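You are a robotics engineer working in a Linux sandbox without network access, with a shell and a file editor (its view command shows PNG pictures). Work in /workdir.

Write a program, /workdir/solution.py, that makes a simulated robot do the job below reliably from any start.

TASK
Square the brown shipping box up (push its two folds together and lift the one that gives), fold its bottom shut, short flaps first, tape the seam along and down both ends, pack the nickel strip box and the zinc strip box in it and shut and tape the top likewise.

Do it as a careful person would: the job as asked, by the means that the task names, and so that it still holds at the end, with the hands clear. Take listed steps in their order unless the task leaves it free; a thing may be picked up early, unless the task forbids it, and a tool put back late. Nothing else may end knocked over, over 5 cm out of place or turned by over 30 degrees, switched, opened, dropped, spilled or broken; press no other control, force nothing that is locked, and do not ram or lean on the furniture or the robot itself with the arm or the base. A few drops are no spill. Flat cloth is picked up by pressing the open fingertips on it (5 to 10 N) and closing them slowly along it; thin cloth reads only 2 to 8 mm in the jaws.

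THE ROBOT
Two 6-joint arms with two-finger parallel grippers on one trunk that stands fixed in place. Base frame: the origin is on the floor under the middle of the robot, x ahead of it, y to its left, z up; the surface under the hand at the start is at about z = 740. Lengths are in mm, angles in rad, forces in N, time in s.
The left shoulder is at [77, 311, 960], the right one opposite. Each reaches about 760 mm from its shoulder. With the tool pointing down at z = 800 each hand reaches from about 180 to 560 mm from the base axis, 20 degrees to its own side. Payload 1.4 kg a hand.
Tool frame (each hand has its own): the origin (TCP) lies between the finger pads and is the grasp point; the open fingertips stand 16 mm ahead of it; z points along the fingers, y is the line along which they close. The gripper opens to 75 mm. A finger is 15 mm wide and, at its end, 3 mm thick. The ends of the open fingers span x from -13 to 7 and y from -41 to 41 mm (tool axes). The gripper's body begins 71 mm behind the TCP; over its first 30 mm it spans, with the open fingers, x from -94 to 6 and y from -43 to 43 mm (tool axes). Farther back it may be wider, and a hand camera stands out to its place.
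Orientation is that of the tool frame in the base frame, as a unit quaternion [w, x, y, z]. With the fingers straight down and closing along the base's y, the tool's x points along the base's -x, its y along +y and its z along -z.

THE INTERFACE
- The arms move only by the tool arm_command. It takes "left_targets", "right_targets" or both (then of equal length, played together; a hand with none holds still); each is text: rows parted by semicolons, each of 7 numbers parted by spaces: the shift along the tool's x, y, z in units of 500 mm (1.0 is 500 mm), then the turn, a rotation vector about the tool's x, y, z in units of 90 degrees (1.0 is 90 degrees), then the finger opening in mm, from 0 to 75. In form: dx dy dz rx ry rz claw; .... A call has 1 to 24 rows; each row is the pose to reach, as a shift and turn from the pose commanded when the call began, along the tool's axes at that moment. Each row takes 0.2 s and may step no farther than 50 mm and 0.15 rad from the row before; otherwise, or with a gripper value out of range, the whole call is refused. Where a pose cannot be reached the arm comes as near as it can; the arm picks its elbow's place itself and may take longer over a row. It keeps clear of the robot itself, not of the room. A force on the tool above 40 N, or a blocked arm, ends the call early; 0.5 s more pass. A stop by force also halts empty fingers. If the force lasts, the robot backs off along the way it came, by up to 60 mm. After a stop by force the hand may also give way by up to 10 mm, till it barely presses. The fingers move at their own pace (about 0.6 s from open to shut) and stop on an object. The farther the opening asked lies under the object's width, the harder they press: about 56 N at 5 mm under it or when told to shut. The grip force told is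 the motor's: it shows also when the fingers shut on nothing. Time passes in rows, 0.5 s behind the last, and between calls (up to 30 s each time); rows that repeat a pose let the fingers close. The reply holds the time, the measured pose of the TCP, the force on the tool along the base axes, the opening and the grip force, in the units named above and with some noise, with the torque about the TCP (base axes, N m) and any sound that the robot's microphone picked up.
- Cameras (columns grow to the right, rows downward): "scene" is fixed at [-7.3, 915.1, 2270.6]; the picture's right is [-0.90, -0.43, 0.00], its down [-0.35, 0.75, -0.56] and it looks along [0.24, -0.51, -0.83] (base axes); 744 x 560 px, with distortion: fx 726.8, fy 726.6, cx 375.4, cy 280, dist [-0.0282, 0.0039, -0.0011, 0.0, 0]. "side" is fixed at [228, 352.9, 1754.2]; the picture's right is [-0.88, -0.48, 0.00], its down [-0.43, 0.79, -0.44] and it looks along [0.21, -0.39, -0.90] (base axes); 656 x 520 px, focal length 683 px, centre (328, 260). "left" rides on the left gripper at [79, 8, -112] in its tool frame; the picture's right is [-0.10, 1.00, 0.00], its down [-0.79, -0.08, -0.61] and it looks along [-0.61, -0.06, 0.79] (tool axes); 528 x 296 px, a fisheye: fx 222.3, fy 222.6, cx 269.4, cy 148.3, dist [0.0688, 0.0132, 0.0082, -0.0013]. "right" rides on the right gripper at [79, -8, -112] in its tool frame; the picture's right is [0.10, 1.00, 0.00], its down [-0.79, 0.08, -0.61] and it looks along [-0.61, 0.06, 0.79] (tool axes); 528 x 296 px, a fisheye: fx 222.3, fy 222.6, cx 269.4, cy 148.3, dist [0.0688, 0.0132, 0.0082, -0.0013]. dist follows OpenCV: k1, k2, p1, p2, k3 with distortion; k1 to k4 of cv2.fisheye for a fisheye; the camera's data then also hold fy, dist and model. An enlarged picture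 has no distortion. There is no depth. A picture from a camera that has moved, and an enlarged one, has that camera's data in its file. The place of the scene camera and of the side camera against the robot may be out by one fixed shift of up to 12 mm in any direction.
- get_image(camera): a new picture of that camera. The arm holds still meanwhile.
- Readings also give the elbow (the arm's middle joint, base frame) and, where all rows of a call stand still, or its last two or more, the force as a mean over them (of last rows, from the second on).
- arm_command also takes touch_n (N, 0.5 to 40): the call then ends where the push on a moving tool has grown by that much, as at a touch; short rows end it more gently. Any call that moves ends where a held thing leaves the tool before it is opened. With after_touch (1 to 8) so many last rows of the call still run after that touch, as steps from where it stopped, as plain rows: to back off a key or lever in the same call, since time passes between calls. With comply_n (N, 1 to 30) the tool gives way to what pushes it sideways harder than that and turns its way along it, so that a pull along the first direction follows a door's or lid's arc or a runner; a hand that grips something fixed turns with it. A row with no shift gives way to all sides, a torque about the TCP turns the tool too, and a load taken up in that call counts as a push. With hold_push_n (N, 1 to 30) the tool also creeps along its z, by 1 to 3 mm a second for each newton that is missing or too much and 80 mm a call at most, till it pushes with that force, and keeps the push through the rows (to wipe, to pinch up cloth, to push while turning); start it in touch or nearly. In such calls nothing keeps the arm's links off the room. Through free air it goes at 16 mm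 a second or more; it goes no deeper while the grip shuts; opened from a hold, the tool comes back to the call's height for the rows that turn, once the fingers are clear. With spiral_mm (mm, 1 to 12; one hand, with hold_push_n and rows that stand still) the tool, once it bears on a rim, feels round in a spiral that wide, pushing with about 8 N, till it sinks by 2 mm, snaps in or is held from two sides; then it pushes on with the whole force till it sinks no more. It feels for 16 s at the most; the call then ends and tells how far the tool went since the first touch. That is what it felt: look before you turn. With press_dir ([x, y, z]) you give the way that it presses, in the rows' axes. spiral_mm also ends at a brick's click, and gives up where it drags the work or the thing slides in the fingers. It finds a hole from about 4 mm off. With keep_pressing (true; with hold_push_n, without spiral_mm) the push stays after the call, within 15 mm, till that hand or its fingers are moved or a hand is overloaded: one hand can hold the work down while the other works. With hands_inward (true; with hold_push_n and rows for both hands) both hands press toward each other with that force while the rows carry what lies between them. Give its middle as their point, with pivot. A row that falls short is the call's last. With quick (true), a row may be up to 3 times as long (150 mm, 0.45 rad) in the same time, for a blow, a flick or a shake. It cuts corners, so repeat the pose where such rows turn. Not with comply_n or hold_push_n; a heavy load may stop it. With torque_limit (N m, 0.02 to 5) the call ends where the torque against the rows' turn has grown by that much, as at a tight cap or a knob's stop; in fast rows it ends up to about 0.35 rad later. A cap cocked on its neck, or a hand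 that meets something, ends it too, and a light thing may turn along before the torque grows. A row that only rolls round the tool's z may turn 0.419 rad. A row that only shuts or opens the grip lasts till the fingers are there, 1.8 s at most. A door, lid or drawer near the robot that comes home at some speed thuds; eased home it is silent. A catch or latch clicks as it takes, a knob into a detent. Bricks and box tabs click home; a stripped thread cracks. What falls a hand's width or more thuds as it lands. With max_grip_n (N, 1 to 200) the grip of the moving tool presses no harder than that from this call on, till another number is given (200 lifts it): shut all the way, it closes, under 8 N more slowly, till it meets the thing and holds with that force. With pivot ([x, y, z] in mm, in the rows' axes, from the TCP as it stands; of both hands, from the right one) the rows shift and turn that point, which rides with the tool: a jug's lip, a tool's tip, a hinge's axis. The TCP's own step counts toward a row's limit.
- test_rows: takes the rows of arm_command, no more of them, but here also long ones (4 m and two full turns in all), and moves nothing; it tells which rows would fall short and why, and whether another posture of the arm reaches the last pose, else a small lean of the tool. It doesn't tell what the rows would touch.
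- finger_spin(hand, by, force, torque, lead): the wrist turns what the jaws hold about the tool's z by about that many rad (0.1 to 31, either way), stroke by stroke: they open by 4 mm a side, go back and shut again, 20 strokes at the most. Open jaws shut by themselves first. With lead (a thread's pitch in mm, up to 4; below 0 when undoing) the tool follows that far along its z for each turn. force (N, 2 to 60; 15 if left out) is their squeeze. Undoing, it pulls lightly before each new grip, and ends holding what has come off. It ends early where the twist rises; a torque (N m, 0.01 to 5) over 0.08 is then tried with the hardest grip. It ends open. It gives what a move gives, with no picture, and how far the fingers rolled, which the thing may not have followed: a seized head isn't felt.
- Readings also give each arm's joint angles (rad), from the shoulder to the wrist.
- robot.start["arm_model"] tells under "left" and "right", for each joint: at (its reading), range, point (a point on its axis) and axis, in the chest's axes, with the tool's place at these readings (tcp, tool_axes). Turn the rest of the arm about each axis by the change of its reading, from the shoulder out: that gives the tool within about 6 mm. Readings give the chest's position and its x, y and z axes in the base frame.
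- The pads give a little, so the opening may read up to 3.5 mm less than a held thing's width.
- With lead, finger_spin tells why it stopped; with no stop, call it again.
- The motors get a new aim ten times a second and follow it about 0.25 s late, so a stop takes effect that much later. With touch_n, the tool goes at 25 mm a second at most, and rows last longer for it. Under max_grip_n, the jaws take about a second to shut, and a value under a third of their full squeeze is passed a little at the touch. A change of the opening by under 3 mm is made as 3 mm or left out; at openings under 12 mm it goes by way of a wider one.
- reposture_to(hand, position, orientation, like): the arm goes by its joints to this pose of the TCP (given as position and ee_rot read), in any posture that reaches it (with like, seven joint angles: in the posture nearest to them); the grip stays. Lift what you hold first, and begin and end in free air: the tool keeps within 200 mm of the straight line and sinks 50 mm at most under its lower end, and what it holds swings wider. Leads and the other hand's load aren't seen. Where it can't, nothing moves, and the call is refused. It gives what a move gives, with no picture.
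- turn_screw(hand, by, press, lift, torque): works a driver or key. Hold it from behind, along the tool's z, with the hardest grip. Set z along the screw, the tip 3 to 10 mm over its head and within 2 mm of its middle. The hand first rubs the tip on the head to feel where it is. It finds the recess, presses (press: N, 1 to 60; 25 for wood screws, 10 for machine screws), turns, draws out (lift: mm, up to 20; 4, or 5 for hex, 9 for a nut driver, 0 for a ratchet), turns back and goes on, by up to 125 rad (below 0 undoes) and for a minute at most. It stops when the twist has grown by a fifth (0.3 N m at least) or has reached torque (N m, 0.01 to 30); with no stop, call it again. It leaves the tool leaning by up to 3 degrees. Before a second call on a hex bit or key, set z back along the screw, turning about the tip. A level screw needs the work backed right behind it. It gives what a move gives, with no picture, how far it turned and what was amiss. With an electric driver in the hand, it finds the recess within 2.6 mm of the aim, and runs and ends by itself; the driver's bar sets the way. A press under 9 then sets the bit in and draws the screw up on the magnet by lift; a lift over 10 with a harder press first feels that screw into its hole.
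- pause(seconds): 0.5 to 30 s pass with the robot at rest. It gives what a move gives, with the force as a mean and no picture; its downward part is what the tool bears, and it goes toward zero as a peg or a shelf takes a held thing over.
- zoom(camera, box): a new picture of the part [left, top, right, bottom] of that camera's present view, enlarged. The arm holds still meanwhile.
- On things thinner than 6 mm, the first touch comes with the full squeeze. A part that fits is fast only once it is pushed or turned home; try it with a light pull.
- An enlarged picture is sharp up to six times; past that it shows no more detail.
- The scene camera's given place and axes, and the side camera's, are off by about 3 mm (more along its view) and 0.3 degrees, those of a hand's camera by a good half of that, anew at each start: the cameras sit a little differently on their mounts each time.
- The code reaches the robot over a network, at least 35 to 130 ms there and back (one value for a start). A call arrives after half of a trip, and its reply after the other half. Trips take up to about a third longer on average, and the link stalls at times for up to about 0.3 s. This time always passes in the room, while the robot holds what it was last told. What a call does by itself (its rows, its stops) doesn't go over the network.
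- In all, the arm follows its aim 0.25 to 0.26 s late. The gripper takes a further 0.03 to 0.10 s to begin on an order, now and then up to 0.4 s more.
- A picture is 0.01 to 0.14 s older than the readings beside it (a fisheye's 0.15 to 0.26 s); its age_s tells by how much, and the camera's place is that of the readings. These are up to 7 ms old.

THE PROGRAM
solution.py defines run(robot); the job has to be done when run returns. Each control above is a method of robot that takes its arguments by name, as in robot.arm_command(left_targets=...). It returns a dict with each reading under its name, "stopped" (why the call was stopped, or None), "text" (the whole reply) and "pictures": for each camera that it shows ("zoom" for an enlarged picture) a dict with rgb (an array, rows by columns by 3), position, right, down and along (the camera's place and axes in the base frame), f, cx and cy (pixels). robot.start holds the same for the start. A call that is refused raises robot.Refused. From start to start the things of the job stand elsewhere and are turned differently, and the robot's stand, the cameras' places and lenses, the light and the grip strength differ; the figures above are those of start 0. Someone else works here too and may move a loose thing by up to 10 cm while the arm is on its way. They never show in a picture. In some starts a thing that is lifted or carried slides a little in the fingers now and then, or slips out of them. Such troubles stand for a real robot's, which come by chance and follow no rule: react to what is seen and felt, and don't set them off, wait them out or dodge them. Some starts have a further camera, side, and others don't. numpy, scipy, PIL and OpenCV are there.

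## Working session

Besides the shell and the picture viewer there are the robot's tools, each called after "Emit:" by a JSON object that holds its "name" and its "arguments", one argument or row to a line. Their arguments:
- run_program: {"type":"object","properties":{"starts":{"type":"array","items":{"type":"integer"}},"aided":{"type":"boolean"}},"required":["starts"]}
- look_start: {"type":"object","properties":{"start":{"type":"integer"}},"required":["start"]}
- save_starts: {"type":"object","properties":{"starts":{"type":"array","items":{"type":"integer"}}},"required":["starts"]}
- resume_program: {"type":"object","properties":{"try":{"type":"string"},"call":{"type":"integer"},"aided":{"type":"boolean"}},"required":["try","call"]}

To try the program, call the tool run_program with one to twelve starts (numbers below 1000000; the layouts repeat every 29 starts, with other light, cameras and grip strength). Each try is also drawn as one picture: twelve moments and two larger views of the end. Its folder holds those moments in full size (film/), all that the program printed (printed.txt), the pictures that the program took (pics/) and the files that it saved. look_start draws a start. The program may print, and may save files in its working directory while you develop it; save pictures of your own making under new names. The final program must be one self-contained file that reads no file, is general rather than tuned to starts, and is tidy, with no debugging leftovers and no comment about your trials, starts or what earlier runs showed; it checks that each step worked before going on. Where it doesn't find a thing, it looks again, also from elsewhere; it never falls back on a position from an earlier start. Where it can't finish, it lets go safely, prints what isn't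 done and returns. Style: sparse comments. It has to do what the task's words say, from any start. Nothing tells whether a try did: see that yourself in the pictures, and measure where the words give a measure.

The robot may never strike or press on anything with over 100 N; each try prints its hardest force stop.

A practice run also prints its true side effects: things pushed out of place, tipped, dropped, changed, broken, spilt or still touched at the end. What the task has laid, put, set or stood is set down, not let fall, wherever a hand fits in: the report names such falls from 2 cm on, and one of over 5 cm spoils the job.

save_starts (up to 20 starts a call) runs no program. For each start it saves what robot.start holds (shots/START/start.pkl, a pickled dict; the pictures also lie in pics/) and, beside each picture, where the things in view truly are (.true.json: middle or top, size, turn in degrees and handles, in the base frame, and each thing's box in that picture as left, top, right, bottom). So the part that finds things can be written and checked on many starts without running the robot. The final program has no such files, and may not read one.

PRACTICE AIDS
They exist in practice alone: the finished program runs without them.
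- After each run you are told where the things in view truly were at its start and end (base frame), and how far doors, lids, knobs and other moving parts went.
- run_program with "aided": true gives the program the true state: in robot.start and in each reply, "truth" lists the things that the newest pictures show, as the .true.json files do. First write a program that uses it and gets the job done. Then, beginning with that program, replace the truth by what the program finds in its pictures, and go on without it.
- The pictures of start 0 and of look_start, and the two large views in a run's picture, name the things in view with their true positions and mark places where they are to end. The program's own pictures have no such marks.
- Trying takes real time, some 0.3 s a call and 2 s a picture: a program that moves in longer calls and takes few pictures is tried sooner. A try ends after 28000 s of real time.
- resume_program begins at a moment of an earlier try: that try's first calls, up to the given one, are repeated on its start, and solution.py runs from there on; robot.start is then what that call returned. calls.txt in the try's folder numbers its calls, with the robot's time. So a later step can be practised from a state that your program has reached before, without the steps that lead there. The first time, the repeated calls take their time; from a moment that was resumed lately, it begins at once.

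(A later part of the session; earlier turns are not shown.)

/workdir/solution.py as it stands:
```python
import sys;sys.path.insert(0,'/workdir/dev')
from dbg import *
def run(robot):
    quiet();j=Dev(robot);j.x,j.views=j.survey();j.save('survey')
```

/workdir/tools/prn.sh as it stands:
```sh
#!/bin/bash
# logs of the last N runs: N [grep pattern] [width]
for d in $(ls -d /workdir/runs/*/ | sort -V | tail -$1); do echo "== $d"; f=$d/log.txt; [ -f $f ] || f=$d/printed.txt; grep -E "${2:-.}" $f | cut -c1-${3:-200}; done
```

```bash
cd /workdir; cat dev/mot2.py; cat dev/geo.py | head -75
```

```text
from mot import *
DRY=bool(os.environ.get('DRY'))
KP=V(80,80,80,10,10,10)
FRIC=D(V(.35,1.2,1.2,1.0,.9,.9))
def handpts(c):
    g=c/2;P=[]
    for sg in(-1,1):
        P+=[(x,sg*(g+w),z) for x,z,w in((6,15,3),(-8,15,3),(6,-32,19),(-55,-32,19),(-95,-52,20),(6,-60,25))]
        P+=[(x,sg*max(43,g+25),z) for x in(-95,-45,6) for z in(-60,-90)]
        P+=[(x,sg*22,z) for x in(65,100) for z in(-100,-138)]
    P+=[(-44+40*np.cos(a),40*np.sin(a),z) for a in np.arange(8)*np.pi/4 for z in(-120,-160,-205)]
    return np.array(P,float)
def clearance(p,R,c):
    P=p+handpts(c)@R.T
    return np.max(np.c_[P[:,0]-160,P[:,2]-897,835-P[:,2],abs(P[:,1])-420],1).min(),P[np.r_[2:16,18:len(P)],2].min()-740
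WARN={}
def warn(k,v,*a):
    n,w,t=WARN.get(k,(0,-1e9,''));WARN[k]=(n+1,)+((v,a) if v>w else (w,t))
def flush(n):
    for k,(m,v,a) in WARN.items(): print('  !',n,k,'x%d %.0f'%(m,v),*a)
    WARN.clear()
class Arm:
    def __init__(s,name,r):
        s.name=name;s.chain=Chain(MODEL[name]);s.read(r);s.claw=75. if s.gap>70 else float(s.gap)
        if s.grip>5: s.claw=0.
        s.mass=0;s.com=V(0,0,0);s.sync()
    read=Hand.read
    def sync(s):
        s.cp,s.cR=s.p.copy(),s.R.copy();s.gp,s.gR=s.p.copy(),s.R.copy();s.qd=s.q.copy();s.lead=np.zeros(6);s.F=np.zeros(3);s.at=V(0,0,16)
    def command(s,p,R,F,at):
        q,e,a=s.chain.ik(p,R,s.qd)
        if e>2 or a>.02: warn('UNREACHABLE '+s.name,e,ii(p),'%.2f'%a,ii(np.degrees(q)))
        cl=clearance(p,R,s.claw)
        if cl[0]<8 or cl[1]<3: warn('CLEARANCE '+s.name,-min(cl),ii(p),ii(cl))
        s.lead=np.clip(s.lead+(q-s.qd)/.004,-1,1);s.qd=q
        _,_,A,P=s.chain.fk(q,True)
        tau=np.cross(A,p+R@at-P)@F/1000+np.cross(A,p+R@s.com-P)@(Z*9.81*s.mass)/1000
        qc=q+s.lead*FRIC+tau/KP
        ov=np.degrees(np.maximum(s.chain.lo-qc,qc-s.chain.hi).max())
        if ov>0: warn('CLIPPED '+s.name,ov,ii(p),ii(np.degrees(qc)))
        return s.chain.fk(np.clip(qc,s.chain.lo+.005,s.chain.hi-.005))
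    def __str__(s):
        return f"{s.name[0]} p{ii(s.p)} e{ii(s.p-s.gp)} eR{ii(np.degrees(rv(s.R@s.gR.T)))} f{ii(s.f)} gap{s.gap:.0f} q{ii(np.degrees(s.q))}"
def W(p=None,R=None,c=None,F=None,at=None): return dict(p=p,R=R,c=c,F=F,at=at)
def T(p,R,c=None,F=None,at=(0,0,16)): return W(V(*p)-R@V(*at),R,c,F,at)
class Bot2(Bot):
    def __init__(s,robot):
        s.robot=robot;s.r=robot.start;s.L=Arm('left',s.r);s.R=Arm('right',s.r);s.truth={};s.n=0;s.take(s.r);s.verbose=True;s.cams=dict(s.r.get('pictures',{}))
    def repost(s,h,p,R,q=None):
        k={} if q is None else {'like':[float(v) for v in np.insert(q,2,0)]}
        r=s.call('reposture_to',hand=h.name,position=[float(v) for v in p],orientation=[float(v) for v in R2q(R)],**k)
        h.sync();h.cp=V(*p);h.cR=R.copy();h.gp=V(*p);h.gR=R.copy();h.qd=h.chain.ik(h.gp,R,h.q)[0]
        print(s.n,'repost',r['stopped'] or '',h)
    def move(s,left=None,right=None,step=35,turn=0.1,hold=1,tag='',**k):
        paths={h:(w if isinstance(w,list) else [w]) for h,w in((s.L,left),(s.R,right)) if w is not None}
        m=max(len(w) for w in paths.values());rows={h:[] for h in paths}
        for i in range(m):
            nx={};n=1
            for h,w in paths.items():
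                t=w[min(i,len(w)-1)]
                g=lambda k,d:d if t[k] is None else np.array(t[k],float)
                nx[h]=(g('p',h.gp),g('R',h.gR),float(g('c',h.claw)),g('F',h.F),g('at',h.at))
                n=max(n,*np.ceil([np.linalg.norm(nx[h][0]-h.gp)/step-1e-6,np.linalg.norm(rv(nx[h][1]@h.gR.T))/turn-1e-6,np.linalg.norm(nx[h][3]-h.F)/2.5-1e-6]).astype(int))
            for h in paths:
                p,R,c,F,at=nx[h];w=rv(R@h.gR.T);a0=h.gp+h.gR@at;a1=p+R@at
                for j in range(1,n+1):
                    u=j/n;Ru=Rot.from_rotvec(w*u).as_matrix()@h.gR
                    rows[h].append(h.command(a0+(a1-a0)*u-Ru@at,Ru,h.F+(F-h.F)*u,at)+(c,))
                h.gp,h.gR,h.claw,h.F,h.at=nx[h]
        flush(s.n+1)
        out={h:[] for h in rows};last={h:(h.cp,h.cR) for h in rows}
        for i in range(len(next(iter(rows.values())))):
            n=max(int(np.ceil(max(np.linalg.norm(rows[h][i][0]-last[h][0])/48,np.linalg.norm(rv(rows[h][i][1]@last[h][1].T))/.145,1e-6))) for h in rows)
            for h in rows:
                p,R,c=rows[h][i];p0,R0=last[h];w=rv(R@R0.T)
                out[h]+=[(p0+(p-p0)*j/n,Rot.from_rotvec(w*j/n).as_matrix()@R0,c) for j in range(1,n+1)];last[h]=(p,R)
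        rows={h:v+[v[-1]]*hold for h,v in out.items()}
        N=len(next(iter(rows.values())));per=int(np.ceil(N/np.ceil(N/24)))
        for i in range(0,N,per):
            a={}
            for h in rows:
                a[h.name+'_targets']='; '.join(' '.join('%.5f'%v for v in np.r_[h.cR.T@(p-h.cp)/500,rv(h.cR.T@R)/(np.pi/2),c]) for p,R,c in rows[h][i:i+per])
            r=s.call('arm_command',**a,**k)
            for h in rows: h.cp,h.cR,_=rows[h][i:i+per][-1]
            ex={a:b for a,b in r.items() if not a.startswith(('left','right','chest','stop')) or 'reach' in a}
            ex={a:b for a,b in ex.items() if a not in('text','truth','pictures','t')}
            if s.verbose and (i+per>=N or ex or r['stopped']): print(s.n,tag,*[str(h) for h in rows],(r['stopped'] or ''),str(ex)[:250] if ex else '')
            if r['stopped']:
                for h in rows: h.sync()
                return r
        return r
def ticket():
    i=0
    while True:
        try: os.mkdir('/tmp/ticket/%d'%i);return i
        except FileExistsError: i+=1
def save(b,name):
    if DRY: return
    d={k:v for k,v in b.__dict__.items() if k!='robot'};pickle.dump(d,open('/workdir/ck_%s.pkl'%name,'wb'));print('CHECKPOINT',name,b.n)
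def restore(robot,name):
    b=Bot2.__new__(Bot2);b.__dict__=pickle.load(open('/workdir/ck_%s.pkl'%name,'rb'));b.robot=robot
    if DRY: robot.attach(b)
    b.take(robot.start);return b
def tipof(h,at=(0,0,16)): return h.p+h.R@V(*at)
def gunR(psi,al):
    t=V(np.cos(D(psi)),np.sin(D(psi)),0);a=D(al)
    x=-(t*np.cos(a)+Z*np.sin(a));y=-t*np.sin(a)+Z*np.cos(a)
    return np.c_[x,y,np.cross(x,y)]
def jmove(b,h,p,R,q0,n=None,c=None):
    q,e,a=h.chain.ik(p,R,q0);q1=h.qd.copy()
    if e>1: print('   jmove unreachable',e,a)
    n=n or int(np.ceil(np.abs(q-q1).max()/.08))
    return b.move(**{h.name:[W(*h.chain.fk(q1+(q-q1)*k/n),c) for k in range(1,n+1)]},step=45,turn=.14,hold=2)
def snap(b):
    if DRY: return
    d={k:v for k,v in b.__dict__.items() if k not in('robot','cams','r')};d['r']={k:v for k,v in b.r.items() if k not in('pictures','truth','arm_model','text')}
    d['cams']={k:{a:(np.broadcast_to(np.uint8(0),(1,1,3)) if a=='rgb' else w) for a,w in c.items()} for k,c in b.cams.items()}
    with open('states.pkl','ab') as f: pickle.dump(d,f)
def _wrap(f):
    def g(s,*a,**k):
        r=f(s,*a,**k);snap(s);return r
    return g
for _n in('move','pic','zoom','repost'): setattr(Bot2,_n,_wrap(getattr(Bot2,_n)))
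def at_call(robot,run,n):
    import glob
    f=open(glob.glob('/workdir/runs/%03d_*/states.pkl'%run)[0],'rb');d=None
    while True:
        try: e=pickle.load(f)
        except EOFError: break
        if e['n']<=n: d=e
    b=Bot2.__new__(Bot2);b.__dict__=d;b.robot=robot;b.n=n;b.verbose=True
    if DRY: robot.attach(b)
    b.take(robot.start);return b
def trueroller(b):
    from scipy.optimize import least_squares
    g=b.truth['red tape gun'];C=V(*g['centre']);H=V(*g['handles'][0])-C;G0=b.R.R@(Ry(-35)@DOWN).T
    def res(w):
        G=Rot.from_rotvec(w).as_matrix()@G0;y=D(g['yaw'])
        return np.r_[G@V(-94,-17,0)-H,100*(G[2,2]-np.cos(D(g['tilt']))),100*(G[1,0]*np.cos(y)-G[0,0]*np.sin(y)),2*w]
    w=least_squares(res,np.zeros(3)).x;G=Rot.from_rotvec(w).as_matrix()@G0
    return C+G@V(141.5,-50.5,2),G
import numpy as np, cv2, json, pickle
from scipy.spatial.transform import Rotation as Rot
def unit(v):
    v=np.asarray(v,float); return v/np.linalg.norm(v)
def rot(axis,a): return Rot.from_rotvec(unit(axis)*a).as_matrix()
def q2R(q): return Rot.from_quat([q[1],q[2],q[3],q[0]]).as_matrix()
def R2q(R):
    x,y,z,w=Rot.from_matrix(R).as_quat(); return [w,x,y,z]
def rv(R): return Rot.from_matrix(R).as_rotvec()
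def camR(c): return np.array([c['right'],c['down'],c['along']],float)
def project(c,P):
    P=np.atleast_2d(np.asarray(P,float))
    X=(P-np.asarray(c['position']))@camR(c).T
    f=c['f'];fy=c.get('fy',f)
    if c.get('model')=='fisheye':
        r=np.hypot(X[:,0],X[:,1])+1e-9; th=np.arctan2(r,X[:,2]);k=c['dist']
        d=th*(1+k[0]*th**2+k[1]*th**4+k[2]*th**6+k[3]*th**8)
        x=X[:,0]/r*d;y=X[:,1]/r*d
    else:
        x=X[:,0]/X[:,2];y=X[:,1]/X[:,2]
        if c.get('dist') is not None:
            k1,k2,p1,p2,k3=c['dist'];r2=x*x+y*y;s=1+k1*r2+k2*r2**2+k3*r2**3
            x,y=x*s+2*p1*x*y+p2*(r2+2*x*x),y*s+p1*(r2+2*y*y)+2*p2*x*y
    return np.c_[x*f+c['cx'],y*fy+c['cy']]
def rays(c,uv):
    uv=np.atleast_2d(np.asarray(uv,float));f=c['f'];fy=c.get('fy',f)
    x=(uv[:,0]-c['cx'])/f;y=(uv[:,1]-c['cy'])/fy
    if c.get('model')=='fisheye':
        d=np.hypot(x,y)+1e-9;k=c['dist'];th=d.copy()
        for _ in range(12):
            th-=(th*(1+k[0]*th**2+k[1]*th**4+k[2]*th**6+k[3]*th**8)-d)/(1+3*k[0]*th**2+5*k[1]*th**4+7*k[2]*th**6+9*k[3]*th**8)
        D=np.c_[x/d*np.sin(th),y/d*np.sin(th),np.cos(th)]
    else:
        if c.get('dist') is not None:
            u=cv2.undistortPoints(np.c_[x,y].reshape(-1,1,2),np.eye(3),np.array(c['dist'],float)).reshape(-1,2);x,y=u.T
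        D=np.c_[x,y,np.ones_like(x)];D/=np.linalg.norm(D,axis=1,keepdims=True)
    return D@camR(c)
def onz(c,uv,z):
    D=rays(c,uv);p=np.asarray(c['position'],float)
    return p+D*((z-p[2])/D[:,2])[:,None]
def load(path):
    c=json.load(open(path.replace('.png','.json')));c['rgb']=cv2.imread(path)[:,:,::-1].copy();return c
def topview(c,z,x0=50,x1=950,y0=-750,y1=450,s=1.0):
    xs=np.arange(x1,x0,-s);ys=np.arange(y1,y0,-s)
    X,Y=np.meshgrid(xs,ys,indexing='ij')
    uv=project(c,np.c_[X.ravel(),Y.ravel(),np.full(X.size,z)]).astype(np.float32)
    return cv2.remap(c['rgb'],uv[:,0].reshape(X.shape),uv[:,1].reshape(X.shape),cv2.INTER_LINEAR)
class Chain:
    def __init__(s,m):
        k=[0,1,3,4,5,6]
        s.at=np.array(m['at'])[k];s.ax=np.array([unit(m['axis'][i]) for i in k]);s.pt=np.array(m['point'])[k]+[0,0,960]
        s.lo,s.hi=np.array(m['range'])[k].T
        s.p=np.array(m['tcp'])+[0,0,960];U,_,V=np.linalg.svd(np.array(m['tool_axes']).T);s.R=U@V
    def fk(s,q,full=False):
        R=np.eye(3);t=np.zeros(3);A=[];P=[]
        for i in range(6):
            A.append(R@s.ax[i]);P.append(R@s.pt[i]+t)
            Ri=cv2.Rodrigues(s.ax[i]*(q[i]-s.at[i]))[0]
            t=R@(s.pt[i]-Ri@s.pt[i])+t;R=R@Ri
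        p=R@s.p+t;R=R@s.R
        return (p,R,np.array(A),np.array(P)) if full else (p,R)
    def ik(s,p,R,q0,it=80):
        def err(q):
            pp,RR,A,P=s.fk(q,True)
            return np.r_[(p-pp)/200,rv(R@RR.T)],np.r_[np.cross(A,pp-P).T/200,A.T]
        lo=s.lo.copy();lo[2]=.2
        q=np.clip(np.array(q0,float),lo,s.hi);e,J=err(q);lam=1e-3
        for _ in range(it):
            if np.abs(e).max()<1e-4 or lam>30:break
            g=J.T@e;Jf=J*~(((q<=lo)&(g<0))|((q>=s.hi)&(g>0)))
            d=np.linalg.solve(Jf.T@Jf+lam*np.eye(6),Jf.T@e)
            q1=np.clip(q+d*min(1,.4/(np.abs(d).max()+1e-12)),lo,s.hi);e1,J1=err(q1)
            if e1@e1<e@e*.9999: q,e,J,lam=q1,e1,J1,max(lam/3,1e-4)
            else: lam*=8
        return q,np.linalg.norm(e[:3])*200,np.linalg.norm(e[3:])
```

```bash
cd /workdir; for r in 018 025 026 027 042 043 044 045 053 056 057 058 059 060 066; do echo "=== $r"; cat runs/${r}_*/solution.py | grep -v '^import\|^sys.path\|^from' | cut -c1-260; done 2>&1 | head -230; cat tools/lg.sh tools/zs.sh tools/mont.py
```

```text
=== 018
def run(robot):
    quiet();b=Bot2(robot);L,R=b.L,b.R
    b.pic('side');b.pic('scene');g=b.truth['red tape gun']
    G=Rz(g['yaw']);C=V(*g['centre'])+G@V(141.5,-50.5,0)
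    Rt=Ry(-35)@DOWN;gp=V(-195,33.5,-8);at=Rt.T@-gp
    P=C+G@gp
    b.repost(R,P+V(-60,0,130),G@Rt)
    b.move(right=[W(P-G@Rt[:,2]*70,G@Rt,60),W(P)],step=15,hold=2)
    b.move(right=W(c=0),hold=4)
    R.mass=.45;R.com=Rt.T@(V(-110,55,0)-gp)
    b.move(right=W(P+160*Z),step=15,hold=2)
    w=T(V(470,-175,830),gunR(180,70)@Rt,at=at)
    jmove(b,R,w['p'],w['R'],D(V(0,20,90,50,35,90)))
    b.repost(L,V(330,20,860),aim(V(.1,-1,-.55),V(-1,0,0)))
    save(b,'g')
    def go(x,z,al=70,F=0,**k): return b.move(right=T(V(x,-175,z),gunR(180,al)@Rt,at=at,F=-F*Z),**k)
    def look():
        b.pic('left');c=tipof(R,at);b.zoomat('left',c+V(10,0,10),170);b.zoomat('side',c,250);print('   roller',c);b.show('gun','tape');b.angles()
    look()
    go(470,764,step=10,F=0,hold=2);look()
    go(470,760,step=10,F=5,hold=2);look()
    go(420,760,step=10,F=5,hold=2);look()
    go(370,760,step=10,F=5,hold=2);look()
    go(340,790,step=10,F=0,hold=2);look()
    save(b,'h')
=== 025
def run(robot):
    quiet();b=restore(robot,'a');L,R=b.L,b.R;b.verbose=False
    Rg=Rz(-47)@DOWN
    b.move(left=[W((473,180,880),Rg),W((473,180,760),Rg,75)],step=20)
    b.move(left=W(c=0),hold=3)
    Rg=Rz(0)@Ry(-15)@DOWN
    b.move(left=[W((473,180,800)),W((520,220,800),Rz(0)@DOWN),W((520,225,759))],step=20)
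    b.move(left=W(c=75),hold=3)
    b.move(left=[W((520,225,850)),W((400,150,880))])
    b.pic('side');b.show('strip')
    save(b,'a2')
    def look():
        b.zoomat('side',V(350,-70,780),450);return b.truth['box left wall']['now']
    for tl,gl,tr,gr in [(-45,0,40,g) for g in (0,4,6,8,10)]+[(-45,0,10,0),(-45,0,16,0),(-35,0,25,12),(-35,0,25,15),(-25,0,25,12),(-25,4,25,12)]:
        RL=Rx(tl)@DOWN;RR=Rx(tr)@DOWN
        c=b.truth['box']['centre'];x=c[0];y=min(c[1],-45)
        aL=(0,-gl/2-2.5,16);aR=(0,gr/2+2.5,16)
        lowL=(0,gl/2+2.5,16);lowR=(0,-gr/2-2.5,16)
        hL=(gl+5)*np.sin(D(-tl));hR=(gr+5)*np.sin(D(tr))
        yl=c[1]+101;a0=(0,2.5,16)
        b.move(left=T((x,yl,790),RL,gl,0*Z,aL),right=T((x,yl-350,790),RR,0,0*Z,a0))
        b.move(left=T((x,yl,740+hL),RL,gl,-2*Z,aL),right=T((x,yl-350,743),RR,0,-2*Z,a0),step=15,hold=2)
        zt=tipof(R,a0)[2];yl=tipof(L,aL)[1];zl=tipof(L,lowL)[2]
        b.move(right=[T((x,yl-348,zt+5),RR,0,0*Z,a0),T((x,yl-324,zt+4),RR,0,0*Z,a0)],step=5)
        yc=tipof(R,a0)[1];d0=tipof(L,aL)[1]-yc
        b.move(right=T((x,yc-6,756),RR,0,0*Z,a0))
        b.move(right=T((x,yc-6,756),RR,gr,0*Z,aR),hold=4)
        yy=yc-2
        b.move(right=T((x,yy,738+hR),RR,gr,-2*Z,aR),step=5,hold=2)
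        p1=tipof(R,aR);g1=R.gap
        b.move(right=T((x,yc,738+hR),RR,gr,(0,8,0),aR),left=W(F=(0,-6,-2)))
        p2=tipof(R,aR)
        b.move(right=T((x,yc,738+hR+26),RR,gr,None,aR),step=5)
        for f in (10,14,18,22,26):
            r=b.move(left=W(F=(0,-f,-2)),right=W(F=(0,f,-f*.1)),hold=1)
            a=look()
            if r['stopped'] or a>5: break
        print('RES',tl,gl,tr,gr,'gap %.1f %.1f zl %.1f zt %.1f d0 %.1f'%(g1,R.gap,zl,zt,d0),'down',p1[1:]-(yc,0),'sq',p2[1:]-(yc,0),'d %.1f'%(tipof(L,aL)[1]-tipof(R,aR)[1]),'f',f,'angle',a,'tilt',b.truth['box']['tilt'],r['stopped'])
        b.move(left=W(F=(0,-6,-2)),right=W(F=(0,8,0)))
        b.move(right=T((x,yc,742+hR),RR,gr,None,aR),step=8)
        b.move(left=T((x,yl+10,752),RL,gl,0*Z,aL),right=T((x,yc-15,752),RR,gr,0*Z,aR))
        b.move(left=T((x,yl+10,810),RL,at=aL),right=T((x,yc-15,810),RR,at=aR))
        if look()>2.05:
            b.move(right=[T((x,yl-200,830),RR),T((x,yl-200,752),RR,F=-8*Z)],hold=4)
            b.move(right=T((x,yl-200,830),RR,F=0*Z));print('   flattened',look())
            b.move(right=T((x,yc-15,830),RR))
=== 026
def run(robot):
    quiet();b=restore(robot,'a2');L,R=b.L,b.R
    def look():
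        b.zoomat('side',V(350,-70,780),450);b.angles()
    c=b.truth['box']['centre'];x,y=c[0],c[1]
    yf=pop(b,x,y+101);b.verbose=True;look()
    A=lambda t,**k:T(arcpt(x,yf,t),RR,at=aR,**k)
    b.move(left=W(F=(0,-4,-2)),right=A(20,F=(0,4,0)),step=8);look()
    b.move(right=[A(t,F=0*Z) for t in range(25,91,5)]);look()
    b.move(left=[T((x,y+130,760),RL,F=0*Z),T((x,y+260,850),RL)]);look()
    save(b,'b')
    for m in (120,135,150):
        b.move(right=[A(t) for t in range(95,m+1,5)]);look()
        b.move(right=[A(t) for t in range(m,54,-5)]);look()
        b.move(right=[A(t) for t in range(60,91,5)])
=== 027
def run(robot):
    quiet();b=restore(robot,'b');L,R=b.L,b.R
    def look():
        b.zoomat('side',V(350,-70,780),450);b.angles()
    x=358;yf=tipof(R,aR)[1]-2
    def A(t,F=0,r=135): return T(V(x,yf-r*np.cos(D(t)),742+r*np.sin(D(t))),RR,at=aR,F=-F*Z)
    b.move(right=A(90,4),hold=2);look()
    for m in (140,150,158):
        b.move(right=[A(t,4 if t<112 else 0,135 if t<112 else 132) for t in range(95,m+1,5)]+[A(m,0,132)],hold=3);look()
        b.move(right=[A(t,0,135) for t in range(m,109,-5)]);look()
        b.move(right=[A(t,0,160) for t in (100,90)]);look()
        th=b.truth['box left wall']['now'];yf=b.truth['box']['centre'][1]-97
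        b.move(right=[A(th,0,150),A(th,4)],step=8,hold=2);look()
        b.move(right=[A(t,4) for t in np.linspace(th,90,4)],step=8,hold=2);look()
        b.move(right=A(90,0,150),step=8,hold=2);look()
        if m<158:
            th=b.truth['box left wall']['now'];yf=b.truth['box']['centre'][1]-97
            b.move(right=[A(th,0,150),A(th,4)],step=8,hold=2)
            b.move(right=[A(t,4) for t in np.linspace(th,90,4)],step=8,hold=2)
    save(b,'c')
=== 042
def run(robot):
    quiet();b=restore(robot,'c');L,R=b.L,b.R
    def look():
        b.pic('left');b.pic('side');b.angles()
    b.move(right=[T((358,-200,960),RR)],left=T((300,300,950),DOWN))
    standup(b,V(370,-17,0),0,V(325,-35,0),0)
    b.move(right=T((330,-300,990),Ry(-15)@DOWN));c,u=standing(b)
    if DRY: c,u=V(325,-35,901),Y
    save(b,'e')
    def go(seq,**k): b.move(left=[flap(c,u,101.5,*s) for s in seq],right=[flap(c,-u,101.5,*s) for s in seq],**k)
    go([(90,-35,30)]);go([(60,-25,30),(50,-10,30)],step=15);look()
    go([(50,0,30),(50,15,30,2),(50,30,30,2),(50,45,28,2)],step=6);look()
    go([(48,60,25,2),(46,75,22,2),(45,90,20,2)],step=6);look()
    for top in(120,135,150):
        go([(45,t,20,3) for t in range(90,top+1,15)],step=6,hold=5);look()
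        go([(45,t,20,0) for t in range(top,30,-15)],step=15);look()
    save(b,'f')
=== 043
def run(robot):
    quiet();b=restore(robot,'e');L,R=b.L,b.R
    c=V(316.5,-31,898);u=Rz(-2)@Y
    def look(p=0):
        if p: b.pic('right')
        b.pic('side');b.angles()
        print('     tips',*[ii([102-abs((tipof(h)-c)@u),tipof(h)[2]-898]) for h in(L,R)])
    def go(seq,**k): b.move(left=[fl(c,u,102,*s) for s in seq],right=[fl(c,-u,102,*s) for s in seq],**k)
    go([(95,-35,35)]);go([(66,-25,35),(62,-10,35)],step=15)
    go([(60,0,35),(60,15,35,2),(60,30,35,3)],step=6);look()
    go([(60,45,35,4),(60,60,35,4)],step=6);look()
    go([(58,75,32,5),(56,90,30,5)],step=6);look(1)
    go([(56,t,30,0) for t in(80,60,40)],step=15);look()
    go([(56,t,30,5) for t in(60,75,90)],step=10);look()
    b.call('pause',seconds=20);look()
    go([(56,t,30,0) for t in(80,60,40)],step=15);look()
    go([(56,t,30,5) for t in(60,75,90)]+[(52,t,22,6) for t in(105,120,135)],step=8);look(1)
    go([(52,t,25,0) for t in(120,100,80,60,40)],step=15);look()
    save(b,'f')
    b.move(left=[fl(c,u,102,50,t,45,F) for t,F in((60,2),(75,4),(90,5))])
    o=-u;Rr=aim(-Z*np.cos(D(10))-o*np.sin(D(10)),-X);sg=np.sign(Rr[:,1]@u)
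    def sq(x,z,g,F=0): return T(c+o*(102-x)-35*X+z*Z,Rr,g,-F*Z,(0,sg*g/2,15))
    b.move(right=[sq(48,70,0),sq(48,70,70)]);b.move(right=[sq(48,35,70),sq(48,0,70,5),sq(45,-20,70,7),sq(40,-36,70,7)],step=8);look(1)
    for g in(40,28,18):
        b.move(right=sq(g-3,-36,g,7),hold=4);look(1)
    b.move(right=[sq(35,-36,50,0),sq(45,0,70),sq(45,50,70)],step=10);look(1)
=== 044
def run(robot):
    quiet();b=restore(robot,'f');L,R=b.L,b.R
    def look(p=0):
        if p: b.pic('left')
        b.pic('side');b.angles()
    b.move(left=T((290,120,1000),RL),right=T((290,-180,1000),RR))
    b.move(left=T((300,300,950),DOWN),right=T((400,-500,900),Ry(-20)@DOWN,75))
    b.pic('right')
    if not DRY: b.zoomat('right',V(500,-515,770),150)
    c,u=standing(b)
    if DRY: c,u=V(326,-31,901),Y
    b.move(right=T((300,-250,990),Ry(-10)@DOWN))
    turnbox(b,c,u,V(390,-130,901))
    b.move(right=PARKR);c,u=standing(b)
    if DRY: c,u=V(390,-130,901),X
    c[2]=902;v=np.cross(Z,u);save(b,'i')
    def go(seq,**k): b.move(left=[fl(c,v,72,*s,dx=0,pitch=10) for s in seq],right=[fl(c,-v,72,*s,dx=0,pitch=10) for s in seq],**k)
    go([(95,-35,45)]);go([(66,-25,45),(62,-10,45)],step=15)
    go([(60,0,45),(60,15,45,3),(60,30,45,4)],step=6);look(1)
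    go([(58,45,45,5),(55,60,45,5)],step=6);look(1)
    go([(52,75,45,6),(50,88,45,6)],step=6);look(1)
    go([(52,t,45,0) for t in(80,60,40)]+[(70,0,45,0)],step=15);look(1)
    b.move(right=PARKR,left=T(c+V(-40,60,85),RP,75,at=aP))
    b.move(left=[T(c+V(-40,0,60),RP,75,at=aP),T(c+V(-40,0,45),RP,75,-2*Z,at=aP),T(c+V(-40,0,2),RP,75,-14*Z,at=aP)],step=8,hold=2);look(1)
    save(b,'j')
=== 045
def run(robot):
    quiet();b=restore(robot,'e');L,R=b.L,b.R
    c=V(316.5,-31,898);u=Rz(-2)@Y
    def look(p=0):
        if p: b.pic('left')
        b.pic('side');b.angles()
    def go(seq,**k): b.move(left=[fl(c,u,102,*s) for s in seq],right=[fl(c,-u,102,*s) for s in seq],**k)
    b.verbose=False
    go([(95,-35,35)]);go([(66,-25,35),(62,-10,35)],step=15)
    go([(60,0,35),(60,15,35,2),(60,30,35,3),(60,45,35,3.5),(60,60,35,4)],step=8)
    for top,n in((123,1),(123,1),(123,2),(123,4),(140,1)):
        go([(56,t,30,4) for t in(75,90)]+[(52,t,22,5) for t in(105,top)],step=8);look()
        for _ in range(n): b.call('pause',seconds=30)
        look()
        go([(52,t,25,0) for t in(120,100,80,60)],step=15);look()
    b.call('pause',seconds=30);look()
    go([(52,30,25,0),(100,0,25,0)]);b.verbose=True
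    b.move(left=PARKL,right=T((300,-250,990),Ry(-10)@DOWN))
    c,u=standing(b)
    if DRY: c,u=V(326,-31,901),Y
    turnbox(b,c,u,V(385,-130,901))
    b.move(right=PARKR);c,u=standing(b)
    if DRY: c,u=V(390,-130,901),X
    c[2]=902;v=np.cross(Z,u);save(b,'i')
    def go(seq,**k): b.move(left=[fl(c,v,72,*s,dx=0,pitch=10) for s in seq],right=[fl(c,-v,72,*s,dx=0,pitch=10) for s in seq],**k)
    go([(95,-35,45,0)]);go([(66,-25,45,0),(62,-10,45,0)],step=15)
    go([(60,0,45,0),(60,15,45,3),(60,30,45,4)],step=6);look(1)
    go([(58,45,45,5),(55,60,45,5)],step=6);look(1)
    go([(52,75,45,6),(50,88,45,6)],step=6);look(1)
    go([(52,t,45,0) for t in(80,60,40)]+[(70,0,45,0)],step=15);look(1)
    b.move(right=PARKR,left=T(c+V(-40,60,85),RP,75,at=aP))
    b.move(left=[T(c+V(-40,0,60),RP,75,at=aP),T(c+V(-40,0,45),RP,75,-2*Z,at=aP),T(c+V(-40,0,2),RP,75,-14*Z,at=aP)],step=8,hold=2);look(1)
    save(b,'j')
=== 053
def run(robot):
    quiet();b=restore(robot,'i');b.n=124;L,R=b.L,b.R
    if not DRY: b.repost(L,PARKL['p'],PARKL['R']);b.repost(R,PARKR['p'],PARKR['R'])
    def look(): b.pic('side');b.angles()
    c,u=standing(b)
    if DRY: c,u=V(398,-135,901),X
    c[2]=902
    c=longflaps(b,c,u,look)
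    takegun(b)
    if not DRY: c,u=closedbox(b)
    w=gunpose(c,u,-140,20,80);jmove(b,R,w['p'],w['R'],D(V(0,40,60,70,30,90)))
    def go(seq,**k):
        b.move(right=[gunpose(c,u,*s) for s in seq],step=6,hold=2,**k)
        if not DRY: gunlook(b)
#!/bin/bash
# compact log of the last run: skip [max]
/workdir/tools/prn.sh 1 . 400 | grep -v '   T ' | tail -n +${1:-1} | sed 's/ q([^)]*)//g; s/ eR([^)]*)//g; s/\.0\b//g; s/ gap0//g; s/-0\b/0/g' | cut -c1-170 | head -${2:-50}
#!/bin/bash
# montage of the last run's pictures: cols scale [pattern] [skip]
cd /workdir; d=${RUN:-$(ls -d runs/*/ | sort -V | tail -1)}; python3 tools/mont.py view/b.png ${1:-4} ${2:-0.62} $(ls $d/pics/*_${3:-zoom}.png | sort -V | tail -n +${4:-1} | head -${5:-24})
import sys
from PIL import Image, ImageDraw
def mont(files,out,cols=3,crop=None,scale=1.0,labels=None):
    ims=[]
    for i,f in enumerate(files):
        im=Image.open(f).convert('RGB') if isinstance(f,str) else f
        if crop: im=im.crop(crop)
        if scale!=1: im=im.resize((int(im.width*scale),int(im.height*scale)),Image.LANCZOS)
        d=ImageDraw.Draw(im); d.text((3,3),labels[i] if labels else (f[-34:] if isinstance(f,str) else str(i)),fill=(255,255,0))
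        ims.append(im)
    w=max(i.width for i in ims);h=max(i.height for i in ims)
    rows=(len(ims)+cols-1)//cols
    M=Image.new('RGB',(w*cols,h*rows))
    for k,im in enumerate(ims): M.paste(im,((k%cols)*w,(k//cols)*h))
    M.save(out)
if __name__=='__main__':
    out=sys.argv[1];cols=int(sys.argv[2]);sc=float(sys.argv[3])
    mont(sys.argv[4:],out,cols,None,sc)
```

View /workdir/start0/pics/000_scene.png

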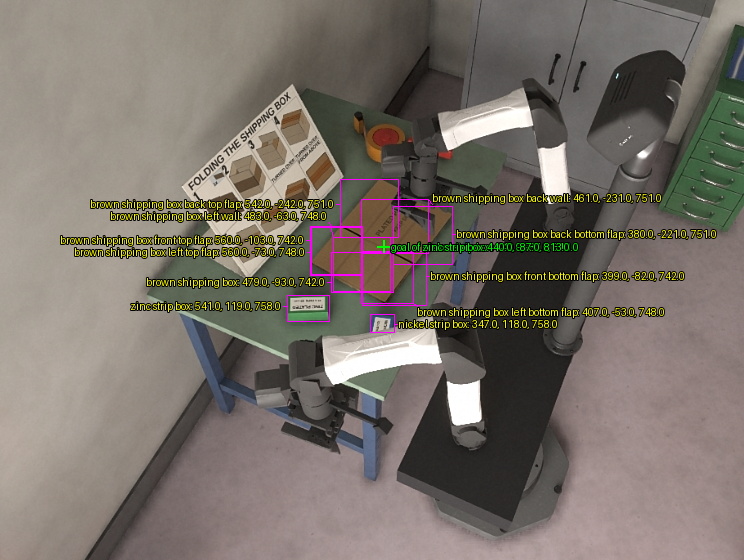

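```bash
cd /workdir; for r in 056 057 058 059 060 066; do echo "=== $r"; cat runs/${r}_*/solution.py | grep -v '^import\|^sys.path\|^from' | cut -c1-300; done 2>&1 | head -120; cat tools/lay.py; python3 tools/lay.py 2>&1 | head -40
```

```text
=== 056
def run(robot):
    quiet();b=at_call(robot,55,182);L,R=b.L,b.R
    P=R.gp.copy();b.move(right=W(P-8*Y),hold=2)
    b.move(right=W(c=0),hold=4)
    R.mass=.45;R.com=GRT.T@(V(-110,55,0)-GP)
    b.move(right=W(P+180*Z),step=15,hold=2)
    c,u=closedbox(b);print(c,u)
    w=gunpose(c,u,-140,20,80);jmove(b,R,w['p'],w['R'],D(V(0,40,60,70,30,90)))
    g=Gun(b,c,u)
    def look():
        if not DRY: gunlook(b)
    g.go(-135,-55,85);look();g.go(-118,-55,85);g.go(-116,-55,85,0,5,0,hold=3);look()
    for z in(-40,-25,-10,0): g.go(-116,z,83,0)
    for a in(30,60,90): g.go(-104-12*np.cos(D(a)),12*np.sin(D(a))+2,80-a/9,a,3)
    look()
    for x in range(-90,-9,20): g.go(x,12,70-(x+104)*.15,90,5)
    look()
    b.move(left=[across(c,u,70,-9,0,0),across(c,u,70,5,25),across(c,u,10,52,20),across(c,u,0,52,2),across(c,u,0,52,0,12)],step=12,hold=2);look()
    for x in(10,30,50,70,90,104): g.go(x,12,70-(x+104)*.15,90,5)
    for a in(120,150,180): g.go(104-12*np.cos(D(a)),12*np.sin(D(a)),38,a,3)
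    look()
    for z in(-15,-30,-45,-60): g.go(116,z,38,180)
    look()
    for al in(45,52,59,66): g.go(116,-60,al,180,pull=2,gain=0)
    look()
    g.go(135,-50,60);g.go(140,30,60);look()
=== 057
def run(robot):
    quiet();b=at_call(robot,56,191);L,R=b.L,b.R
    c,u=closedbox(b);g=Gun2(b,c,u);g.look()
    g.put(-126,0,-55,85,hold=2);g.look();g.put(-114,0,-55,85,hold=2);g.put(-114,0,-55,85,(5,0,0),hold=3);g.look()
    if not g.roll(-123): return
    if not g.roll(-95): return
    g.look(1)
    if not g.roll(-35): return
    g.look(1)
=== 058
def run(robot):
    quiet();b=at_call(robot,57,219);L,R=b.L,b.R
    c,u=closedbox(b);g=Gun2(b,c,u);g.off=V(1,-9,1);g.Ft=1.1;g.g=-120
    if DRY: g.g=-125
    if not g.roll(-92,most=25): return
    g.look(1)
    if not g.roll(-35,most=25): return
    g.look(1)
    a=g.pos();g.put(a[0],a[1],a[2],np.interp(g.g,*ALPHA),(0,0,-6),Z,hold=1);c,u=g.c,g.u
    b.move(left=W(L.p,L.R,F=-5*Z),hold=1);b.move(left=W(L.p+15*Z,F=0*Z),step=5,hold=1);g.look(1)
    b.move(left=[across(c,u,70,20,35),across(c,u,0,56,25),across(c,u,0,56,2),across(c,u,0,56,0,12)],step=12,hold=2);g.look(1)
    if not g.roll(85,most=45): return
    g.look(1)
    if not g.roll(180,most=45): return
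    g.look(1)
=== 059
def run(robot):
    quiet();b=at_call(robot,58,308);L,R=b.L,b.R
    c,u=closedbox(b);g=Gun2(b,c,u);g.off=V(9,-6,-15);g.g=180
    a=g.pos();print(a)
    for al in range(40,75,4):
        r=g.put(a[0],0,a[2],al,(-3,0,-1),hold=1);print(al,ii(g.pos()),str(R));g.look(al%8==0,False)
        if r.get('heard')=='snap': break
    g.put(a[0]+25,0,a[2],al,hold=1);g.look(1,False)
    g.put(a[0]+35,0,60,70,hold=1);g.look(1,False)
    b.move(left=[W(F=0*Z),W(L.gp+40*Z)]);b.move(left=PARKL);b.pic('side');b.zoomat('side',c,350);b.pic('scene');b.zoomat('scene',c,350);b.angles()
=== 060
def run(robot):
    quiet();b=at_call(robot,59,329);L,R=b.L,b.R
    c,u=closedbox(b)
    putgun(b,V(337,-518,761),Rz(5));b.move(right=PARKR)
    def look():
        if DRY: return
        b.pic('scene');b.zoomat('scene',V(390,-70,850),520);b.angles()
    turnover(b,c,u,V(380,0),look);b.pic('side');b.show('gun')
=== 066
def run(robot):
    quiet();b=at_call(robot,60,336)
    def look():
        b.pic('side');b.pic('scene');t=b.truth['box'];c=V(*t['centre']);d=unit(V(*b.truth['box front top flap']['centre'])-c);a=np.arctan2(-d[0],-d[2])
        print('    ang %.0f'%np.degrees(a),ii(c),*['tip'+ii(tipof(h,h.at))+' s,d'+ii((Ry(-np.degrees(a))@(tipof(h,h.at)-c))[[0,2]]*-1+[0,48]) for h in(b.L,b.R)])
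    b.pic('side');c,u=closedbox(b);print(c,u)
    swing(b,c,u,V(410,-60,0),look,s=8,d=84);b.angles()
import sys;sys.path.insert(0,'dev')
from geo import *
import glob
for s in range(29):
    T={}
    for f in glob.glob(f'shots/{s}/pics/*.true.json'):
        for t in json.load(open(f))['things']: T[t['name']]=t
    g=lambda n:(lambda t:'%4.0f %4.0f %4.0f'%(t['centre'][0],t['centre'][1],t.get('yaw',0)) if t else '      -       ')(T.get(n))
    print('%2d'%s,'|'.join(g(n) for n in('brown shipping box','box leaflet','red tape gun','nickel strip box','zinc strip box')),[k for k in T if 'shipping' not in k and k not in('box leaflet','red tape gun','nickel strip box','zinc strip box')])
 0  479  -93  -98|      -       |      -       | 347  118  106| 541  119   28 []
 1  293   -8  -67|      -       | 375 -344    6| 236  174  -59| 372  180  -52 []
 2  377  -64  -62| 746  -85  -90| 519 -381    0| 370  113  147| 560  111  104 []
 3  379 -132   -3| 733  -82  -90| 496 -489   -3| 305   58 -115| 501   96   38 []
 4  284  -54  -93|      -       | 322 -404    9| 266  150 -128| 485  115    0 []
 5  412 -162  -74| 673 -155  -85|      -       | 318   72   49| 506   42   75 []
 6  519  -44 -117|      -       | 484 -377   -5| 376  110  -90| 595  261  125 []
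 7  410 -128  -73|      -       | 561 -448    2| 425  120   -4| 568   70 -123 []
 8  300   -5  -90| 664  -35  -90|      -       | 273  173   99| 386  233  -80 []
 9  442  -98  -95|      -       | 468 -417    7| 337  114   86| 448  142  105 []
10  452  -91 -106|      -       | 439 -438    5| 375  137 -178| 552  120  119 []
11  359 -221  -94|      -       | 463 -534    8| 367   61  -10| 499   -3   87 []
12  350   -5  -90| 714  -35  -90| 389 -388    5| 296  288 -137| 416  156 -145 []
13  400  -55  -90|      -       | 439 -438    5| 559  193  -63| 347  111   79 []
14  404 -153  -81|      -       | 492 -480   -4| 315   91 -105| 475  106   25 []
15  403 -123 -104| 681 -157 -105|      -       | 325  116  -85| 441  130   43 []
16  446 -260  -75| 743 -175  -92| 502 -562   -2| 320  -17  -84| 466   39  180 []
17  360  -87  -57|      -       |      -       | 386  150 -178| 522  220 -171 []
18  363  -41  -74|      -       | 402 -439    8| 290  216   47| 484  154   33 []
19  372  -94  -93| 625 -102  -82| 419 -429   10| 236  193  -93| 343   91  113 []
20  415 -125  -97|      -       | 447 -494   -4| 385   60  132| 522   92   55 []
21  369   16  -93|      -       | 473 -406    3| 352  198  -94| 549  197  -50 []
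22  404 -117  -92|      -       | 557 -452   -7| 383  121  -70| 523   72  117 []
23  277 -104  -80| 716   -7  -91|      -       | 292  145 -126| 420   80 -166 []
24  450 -155  -90|      -       |      -       | 372   90 -105| 591   84 -124 []
25  431  -79  -81| 759 -158  -95|      -       | 421  101  -37| 554   59  -63 []
26  350 -105  -90|      -       | 389 -488    5| 361  136  115| 473  180  133 []
27  354 -149  -67| 701  -61  -89| 476 -471    2| 527   87  -67| 340  127   61 []
28  373 -148  -31| 747 -213  -92| 451 -449    9| 282   12   85| 525   29 -172 []
```

```bash
cd /workdir; for r in 026 027; do echo == $r; cat runs/${r}_*/log.txt 2>/dev/null | sed 's/ q([^)]*)//g; s/ eR([^)]*)//g; s/\.0\b//g' | grep -v '^[0-9]* *$' | cut -c1-110 | grep -i 'wall\|  A ' | cut -c1-90 | head -24; done; ls runs/026*; grep -l -i 'drag\|F=-6\*Z' runs/*/solution.py | head
```

```text
== 026
   A wall 14/14 B l0 r0 f0 b0 T l0 r-0 f0 b0 [359, -38, 742] -90 0
   A wall 18/18 B l0 r0 f0 b0 T l0 r-0 f0 b0 [360, -38, 743] -89 1
   A wall 91/91 B l0 r0 f0 b0 T l0 r-0 f0 b0 [363, -39, 743] -88 1
   A wall 90/90 B l0 r0 f0 b0 T l0 r-0 f0 b0 [363, -39, 742] -88 0
   A wall 117/117 B l0 r0 f0 b0 T l0 r-0 f0 b0 [363, -39, 742] -88 0
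   A wall 50/50 B l0 r0 f0 b0 T l0 r-0 f0 b0 [364, -21, 742] -90 0
   A wall 40/40 B l1 r0 f-0 b0 T l2 r-0 f0 b0 [356, 138, 745] -89 2
   A wall 40/40 B l1 r0 f-0 b0 T l2 r-0 f0 b0 [356, 138, 742] -89 0
   A wall 42/42 B l1 r0 f-0 b0 T l2 r-0 f0 b0 [356, 138, 742] -89 0
   A wall 42/42 B l1 r0 f-0 b0 T l2 r-0 f0 b0 [356, 138, 742] -89 0
== 027
   A wall 89/89 B l0 r0 f0 b0 T l0 r-0 f0 b0 [363, -39, 742] -88 0
   A wall 135/135 B l0 r0 f0 b0 T l0 r-0 f0 b0 [363, -38, 742] -88 0
   A wall 112/112 B l0 r0 f0 b0 T l0 r-0 f0 b0 [362, -43, 742] -88 0
   A wall 82/82 B l0 r0 f0 b0 T l0 r-0 f0 b0 [362, -42, 742] -88 0
   A wall 83/83 B l0 r0 f0 b0 T l0 r-0 f0 b0 [362, -42, 742] -88 0
   A wall 91/91 B l0 r0 f0 b0 T l0 r-0 f0 b0 [362, -42, 742] -88 0
   A wall 87/87 B l0 r0 f0 b0 T l0 r-0 f0 b0 [363, -42, 742] -88 0
   A wall 135/135 B l0 r0 f0 b0 T l0 r-0 f0 b0 [365, -28, 742] -88 0
   A wall 115/115 B l0 r0 f0 b0 T l0 r-0 f0 b0 [365, -56, 742] -89 0
   A wall 89/89 B l0 r0 f0 b0 T l0 r-0 f0 b0 [365, -56, 742] -89 0
   A wall 91/91 B l0 r0 f0 b0 T l0 r-0 f0 b0 [365, -55, 742] -89 0
   A wall 92/92 B l0 r0 f0 b0 T l0 r-0 f0 b0 [365, -55, 742] -89 0
   A wall 89/89 B l0 r0 f0 b0 T l0 r-0 f0 b0 [365, -55, 742] -89 0
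   A wall 135/135 B l-0 r0 f0 b0 T l-0 r-0 f0 b0 [371, -20, 742] -89 0
   A wall 99/99 B l-0 r0 f0 b0 T l-0 r-0 f0 b0 [370, -17, 742] -90 0
   A wall 91/91 B l-0 r0 f0 b0 T l-0 r-0 f0 b0 [370, -17, 742] -90 0
   A wall 91/91 B l-0 r0 f0 b0 T l-0 r-0 f0 b0 [370, -17, 742] -90 0
   A wall 91/91 B l-0 r0 f0 b0 T l-0 r-0 f0 b0 [370, -17, 742] -90 0
   A wall 91/91 B l-0 r0 f0 b0 T l-0 r-0 f0 b0 [370, -17, 742] -90 0
calls.txt
film
film.png
log.txt
pics
printed.txt
solution.py
```

```bash
cd /workdir; for r in $(seq -w 001 024); do f=$(ls runs/${r}_*/solution.py 2>/dev/null | head -1); [ -n "$f" ] && grep -l -i 'drag\|hold_push\|-6\*Z\|-6)' $f; done; cat runs/027*/log.txt | sed 's/ q([^)]*)//g; s/ eR([^)]*)//g; s/\.0\b//g' | cut -c1-110 | head -16
```

```text
runs/004_start12/solution.py
runs/005_start4/solution.py
runs/016_start26/solution.py
runs/024_start26/solution.py
34  r p(362,-153,890) e(4,-0,4) f(0,-1,4) gap6  
   A wall 89/89 B l0 r0 f0 b0 T l0 r-0 f0 b0 [363, -39, 742] -88 0
36  r p(356,-46,852) e(-2,5,16) f(-0,-3,8) gap6  
   A wall 135/135 B l0 r0 f0 b0 T l0 r-0 f0 b0 [363, -38, 742] -88 0
38  r p(358,-101,883) e(-0,5,5) f(-0,1,-0) gap6  
   A wall 112/112 B l0 r0 f0 b0 T l0 r-0 f0 b0 [362, -43, 742] -88 0
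40  r p(358,-151,911) e(0,2,0) f(-1,-0,-2) gap6  
   A wall 82/82 B l0 r0 f0 b0 T l0 r-0 f0 b0 [362, -42, 742] -88 0
42  r p(354,-168,890) e(-4,4,6) f(1,-1,9) gap6  
   A wall 83/83 B l0 r0 f0 b0 T l0 r-0 f0 b0 [362, -42, 742] -88 0
44  r p(353,-150,892) e(-5,4,6) f(3,-2,7) gap7  
   A wall 91/91 B l0 r0 f0 b0 T l0 r-0 f0 b0 [362, -42, 742] -88 0
46  r p(357,-152,899) e(-1,1,-2) f(-0,-1,-2) gap6  
   A wall 87/87 B l0 r0 f0 b0 T l0 r-0 f0 b0 [363, -42, 742] -88 0
48  r p(358,-157,893) e(-0,3,7) f(1,-1,10) gap6  
49  r p(357,-151,894) e(-1,3,8) f(1,-2,9) gap6  
```

```bash
cd /workdir; cat runs/024*/solution.py | cut -c1-220; cat runs/024*/log.txt runs/024*/printed.txt 2>/dev/null | sed 's/ q([^)]*)//g; s/ eR([^)]*)//g; s/\.0\b//g' | cut -c1-130 | head -14; grep -n -i -B1 -A6 'hold_push' runs/016*/solution.py | cut -c1-200 | head -20
```

```text
import sys;sys.path.insert(0,'/workdir/dev')
from steps import *
def run(robot):
    quiet();b=Bot2(robot);L,R=b.L,b.R;b.verbose=False
    b.repost(R,V(300,-380,950),DOWN)
    Rg=Rz(-65)@DOWN
    b.repost(L,V(361,136,900),Rg)
    b.move(left=W((361,136,760),Rg,75),step=20)
    b.move(left=W(c=0),hold=3)
    b.move(left=[W((361,136,800)),W((245,200,800),DOWN),W((245,200,759))],step=20)
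    b.move(left=W(c=75),hold=3)
    b.move(left=W((280,200,880)))
    b.move(right=[T((350,-200,800),DOWN,75),T((350,-200,750),DOWN,75,-6*Z)],step=20,hold=2)
    b.move(right=[T((350,-140,750),DOWN),T((350,-140,750),DOWN,F=0*Z),T((350,-140,800),DOWN),T((330,-300,900),DOWN)],step=15)
    b.pic('side');b.angles()
    save(b,'a')
    b.verbose=True
    def look(tag):
        b.pic('right');b.zoomat('right',tipof(R),50);b.zoomat('side',V(350,-70,780),450)
        print('  ',tag,'tips',tipof(L),tipof(R),'gap',R.gap,b.truth['box']['centre'],b.truth['box']['yaw'],b.truth['box']['tilt'],b.truth['box left wall']['now']);return b.truth['box left wall']['now']
    RL=Rx(-45)@DOWN;RR=Rx(40)@DOWN
    c=b.truth['box']['centre'];x,y=c[0],c[1]
    b.move(left=T((x+5,y+106,790),RL,0,0*Z),right=T((x,y-258,790),RR,0,0*Z))
    b.move(left=T((x+5,y+106,742),RL,0,-2*Z),right=T((x,y-258,742),RR,0,-2*Z),step=15,hold=2);look('table')
    zt=tipof(R)[2];zg=zt+3
    b.move(right=[T((x,y-258,zg+2),RR,0,0*Z),T((x,y-250,zg),RR)]);look('hover')
    b.move(right=T((x,y-226,zg),RR),step=4);look('pushed')
    b.move(right=W(F=(0,8,0)),left=W(F=(0,-6,-2)));look('squeezed')
    b.move(right=T((x,y-226,zg+22),RR),step=5);look('lifted')
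    b.move(left=W(F=(0,-14,-2)),right=W(F=(0,14,-1.4)));look('14')
    b.move(left=W(F=(0,-14,-2)),right=W(F=(0,14,-1.4)),hold=22);look('14 waited')
1 repost  r p(299,-377,949) e(-1,3,-1) f(4,-0,1) gap75
2 repost  l p(352,139,903) e(-9,3,3) f(-5,1,-0) gap75
   A wall 2/2 B l0 r0 f0 b0 T l0 r-0 f0 b0 [358, -52, 742] -90 0
CHECKPOINT a 11
12  l p(363,67,801) e(0,2,-0) f(-2,2,2) gap0 r p(359,-321,802) e(1,-1,-0) f(-5,1,1) gap0  
13  l p(355,68,758) e(-8,2,5) f(-2,4,8) gap0 r p(357,-321,750) e(-1,-1,-4) f(1,0,1) gap0  
   table tips [354.71  56.42 746.76] [ 357.32 -310.77  738.1 ] gap 0 [358, -52, 742] -90 0 2
17  r p(354,-309,752) e(-4,4,-2) f(3,-3,-2) gap0  
   hover tips [354.68  56.45 746.83] [ 353.61 -298.21  739.63] gap 0 [358, -52, 742] -90 0 2
21  r p(355,-292,749) e(-3,-3,-5) f(3,-5,-2) gap0  
   pushed tips [354.69  56.55 746.83] [ 354.74 -281.36  736.4 ] gap 0 [358, -40, 742] -89 0 2
25  l p(355,66,759) e(-8,1,6) f(-4,10,8) gap0 r p(355,-289,750) e(-3,-1,-4) f(3,-11,-2) gap0  
   squeezed tips [354.76  55.1  747.78] [ 354.97 -278.92  737.34] gap 0 [359, -39, 742] -90 0 2
29  r p(354,-288,772) e(-4,-0,-3) f(1,-10,-3) gap0  
```

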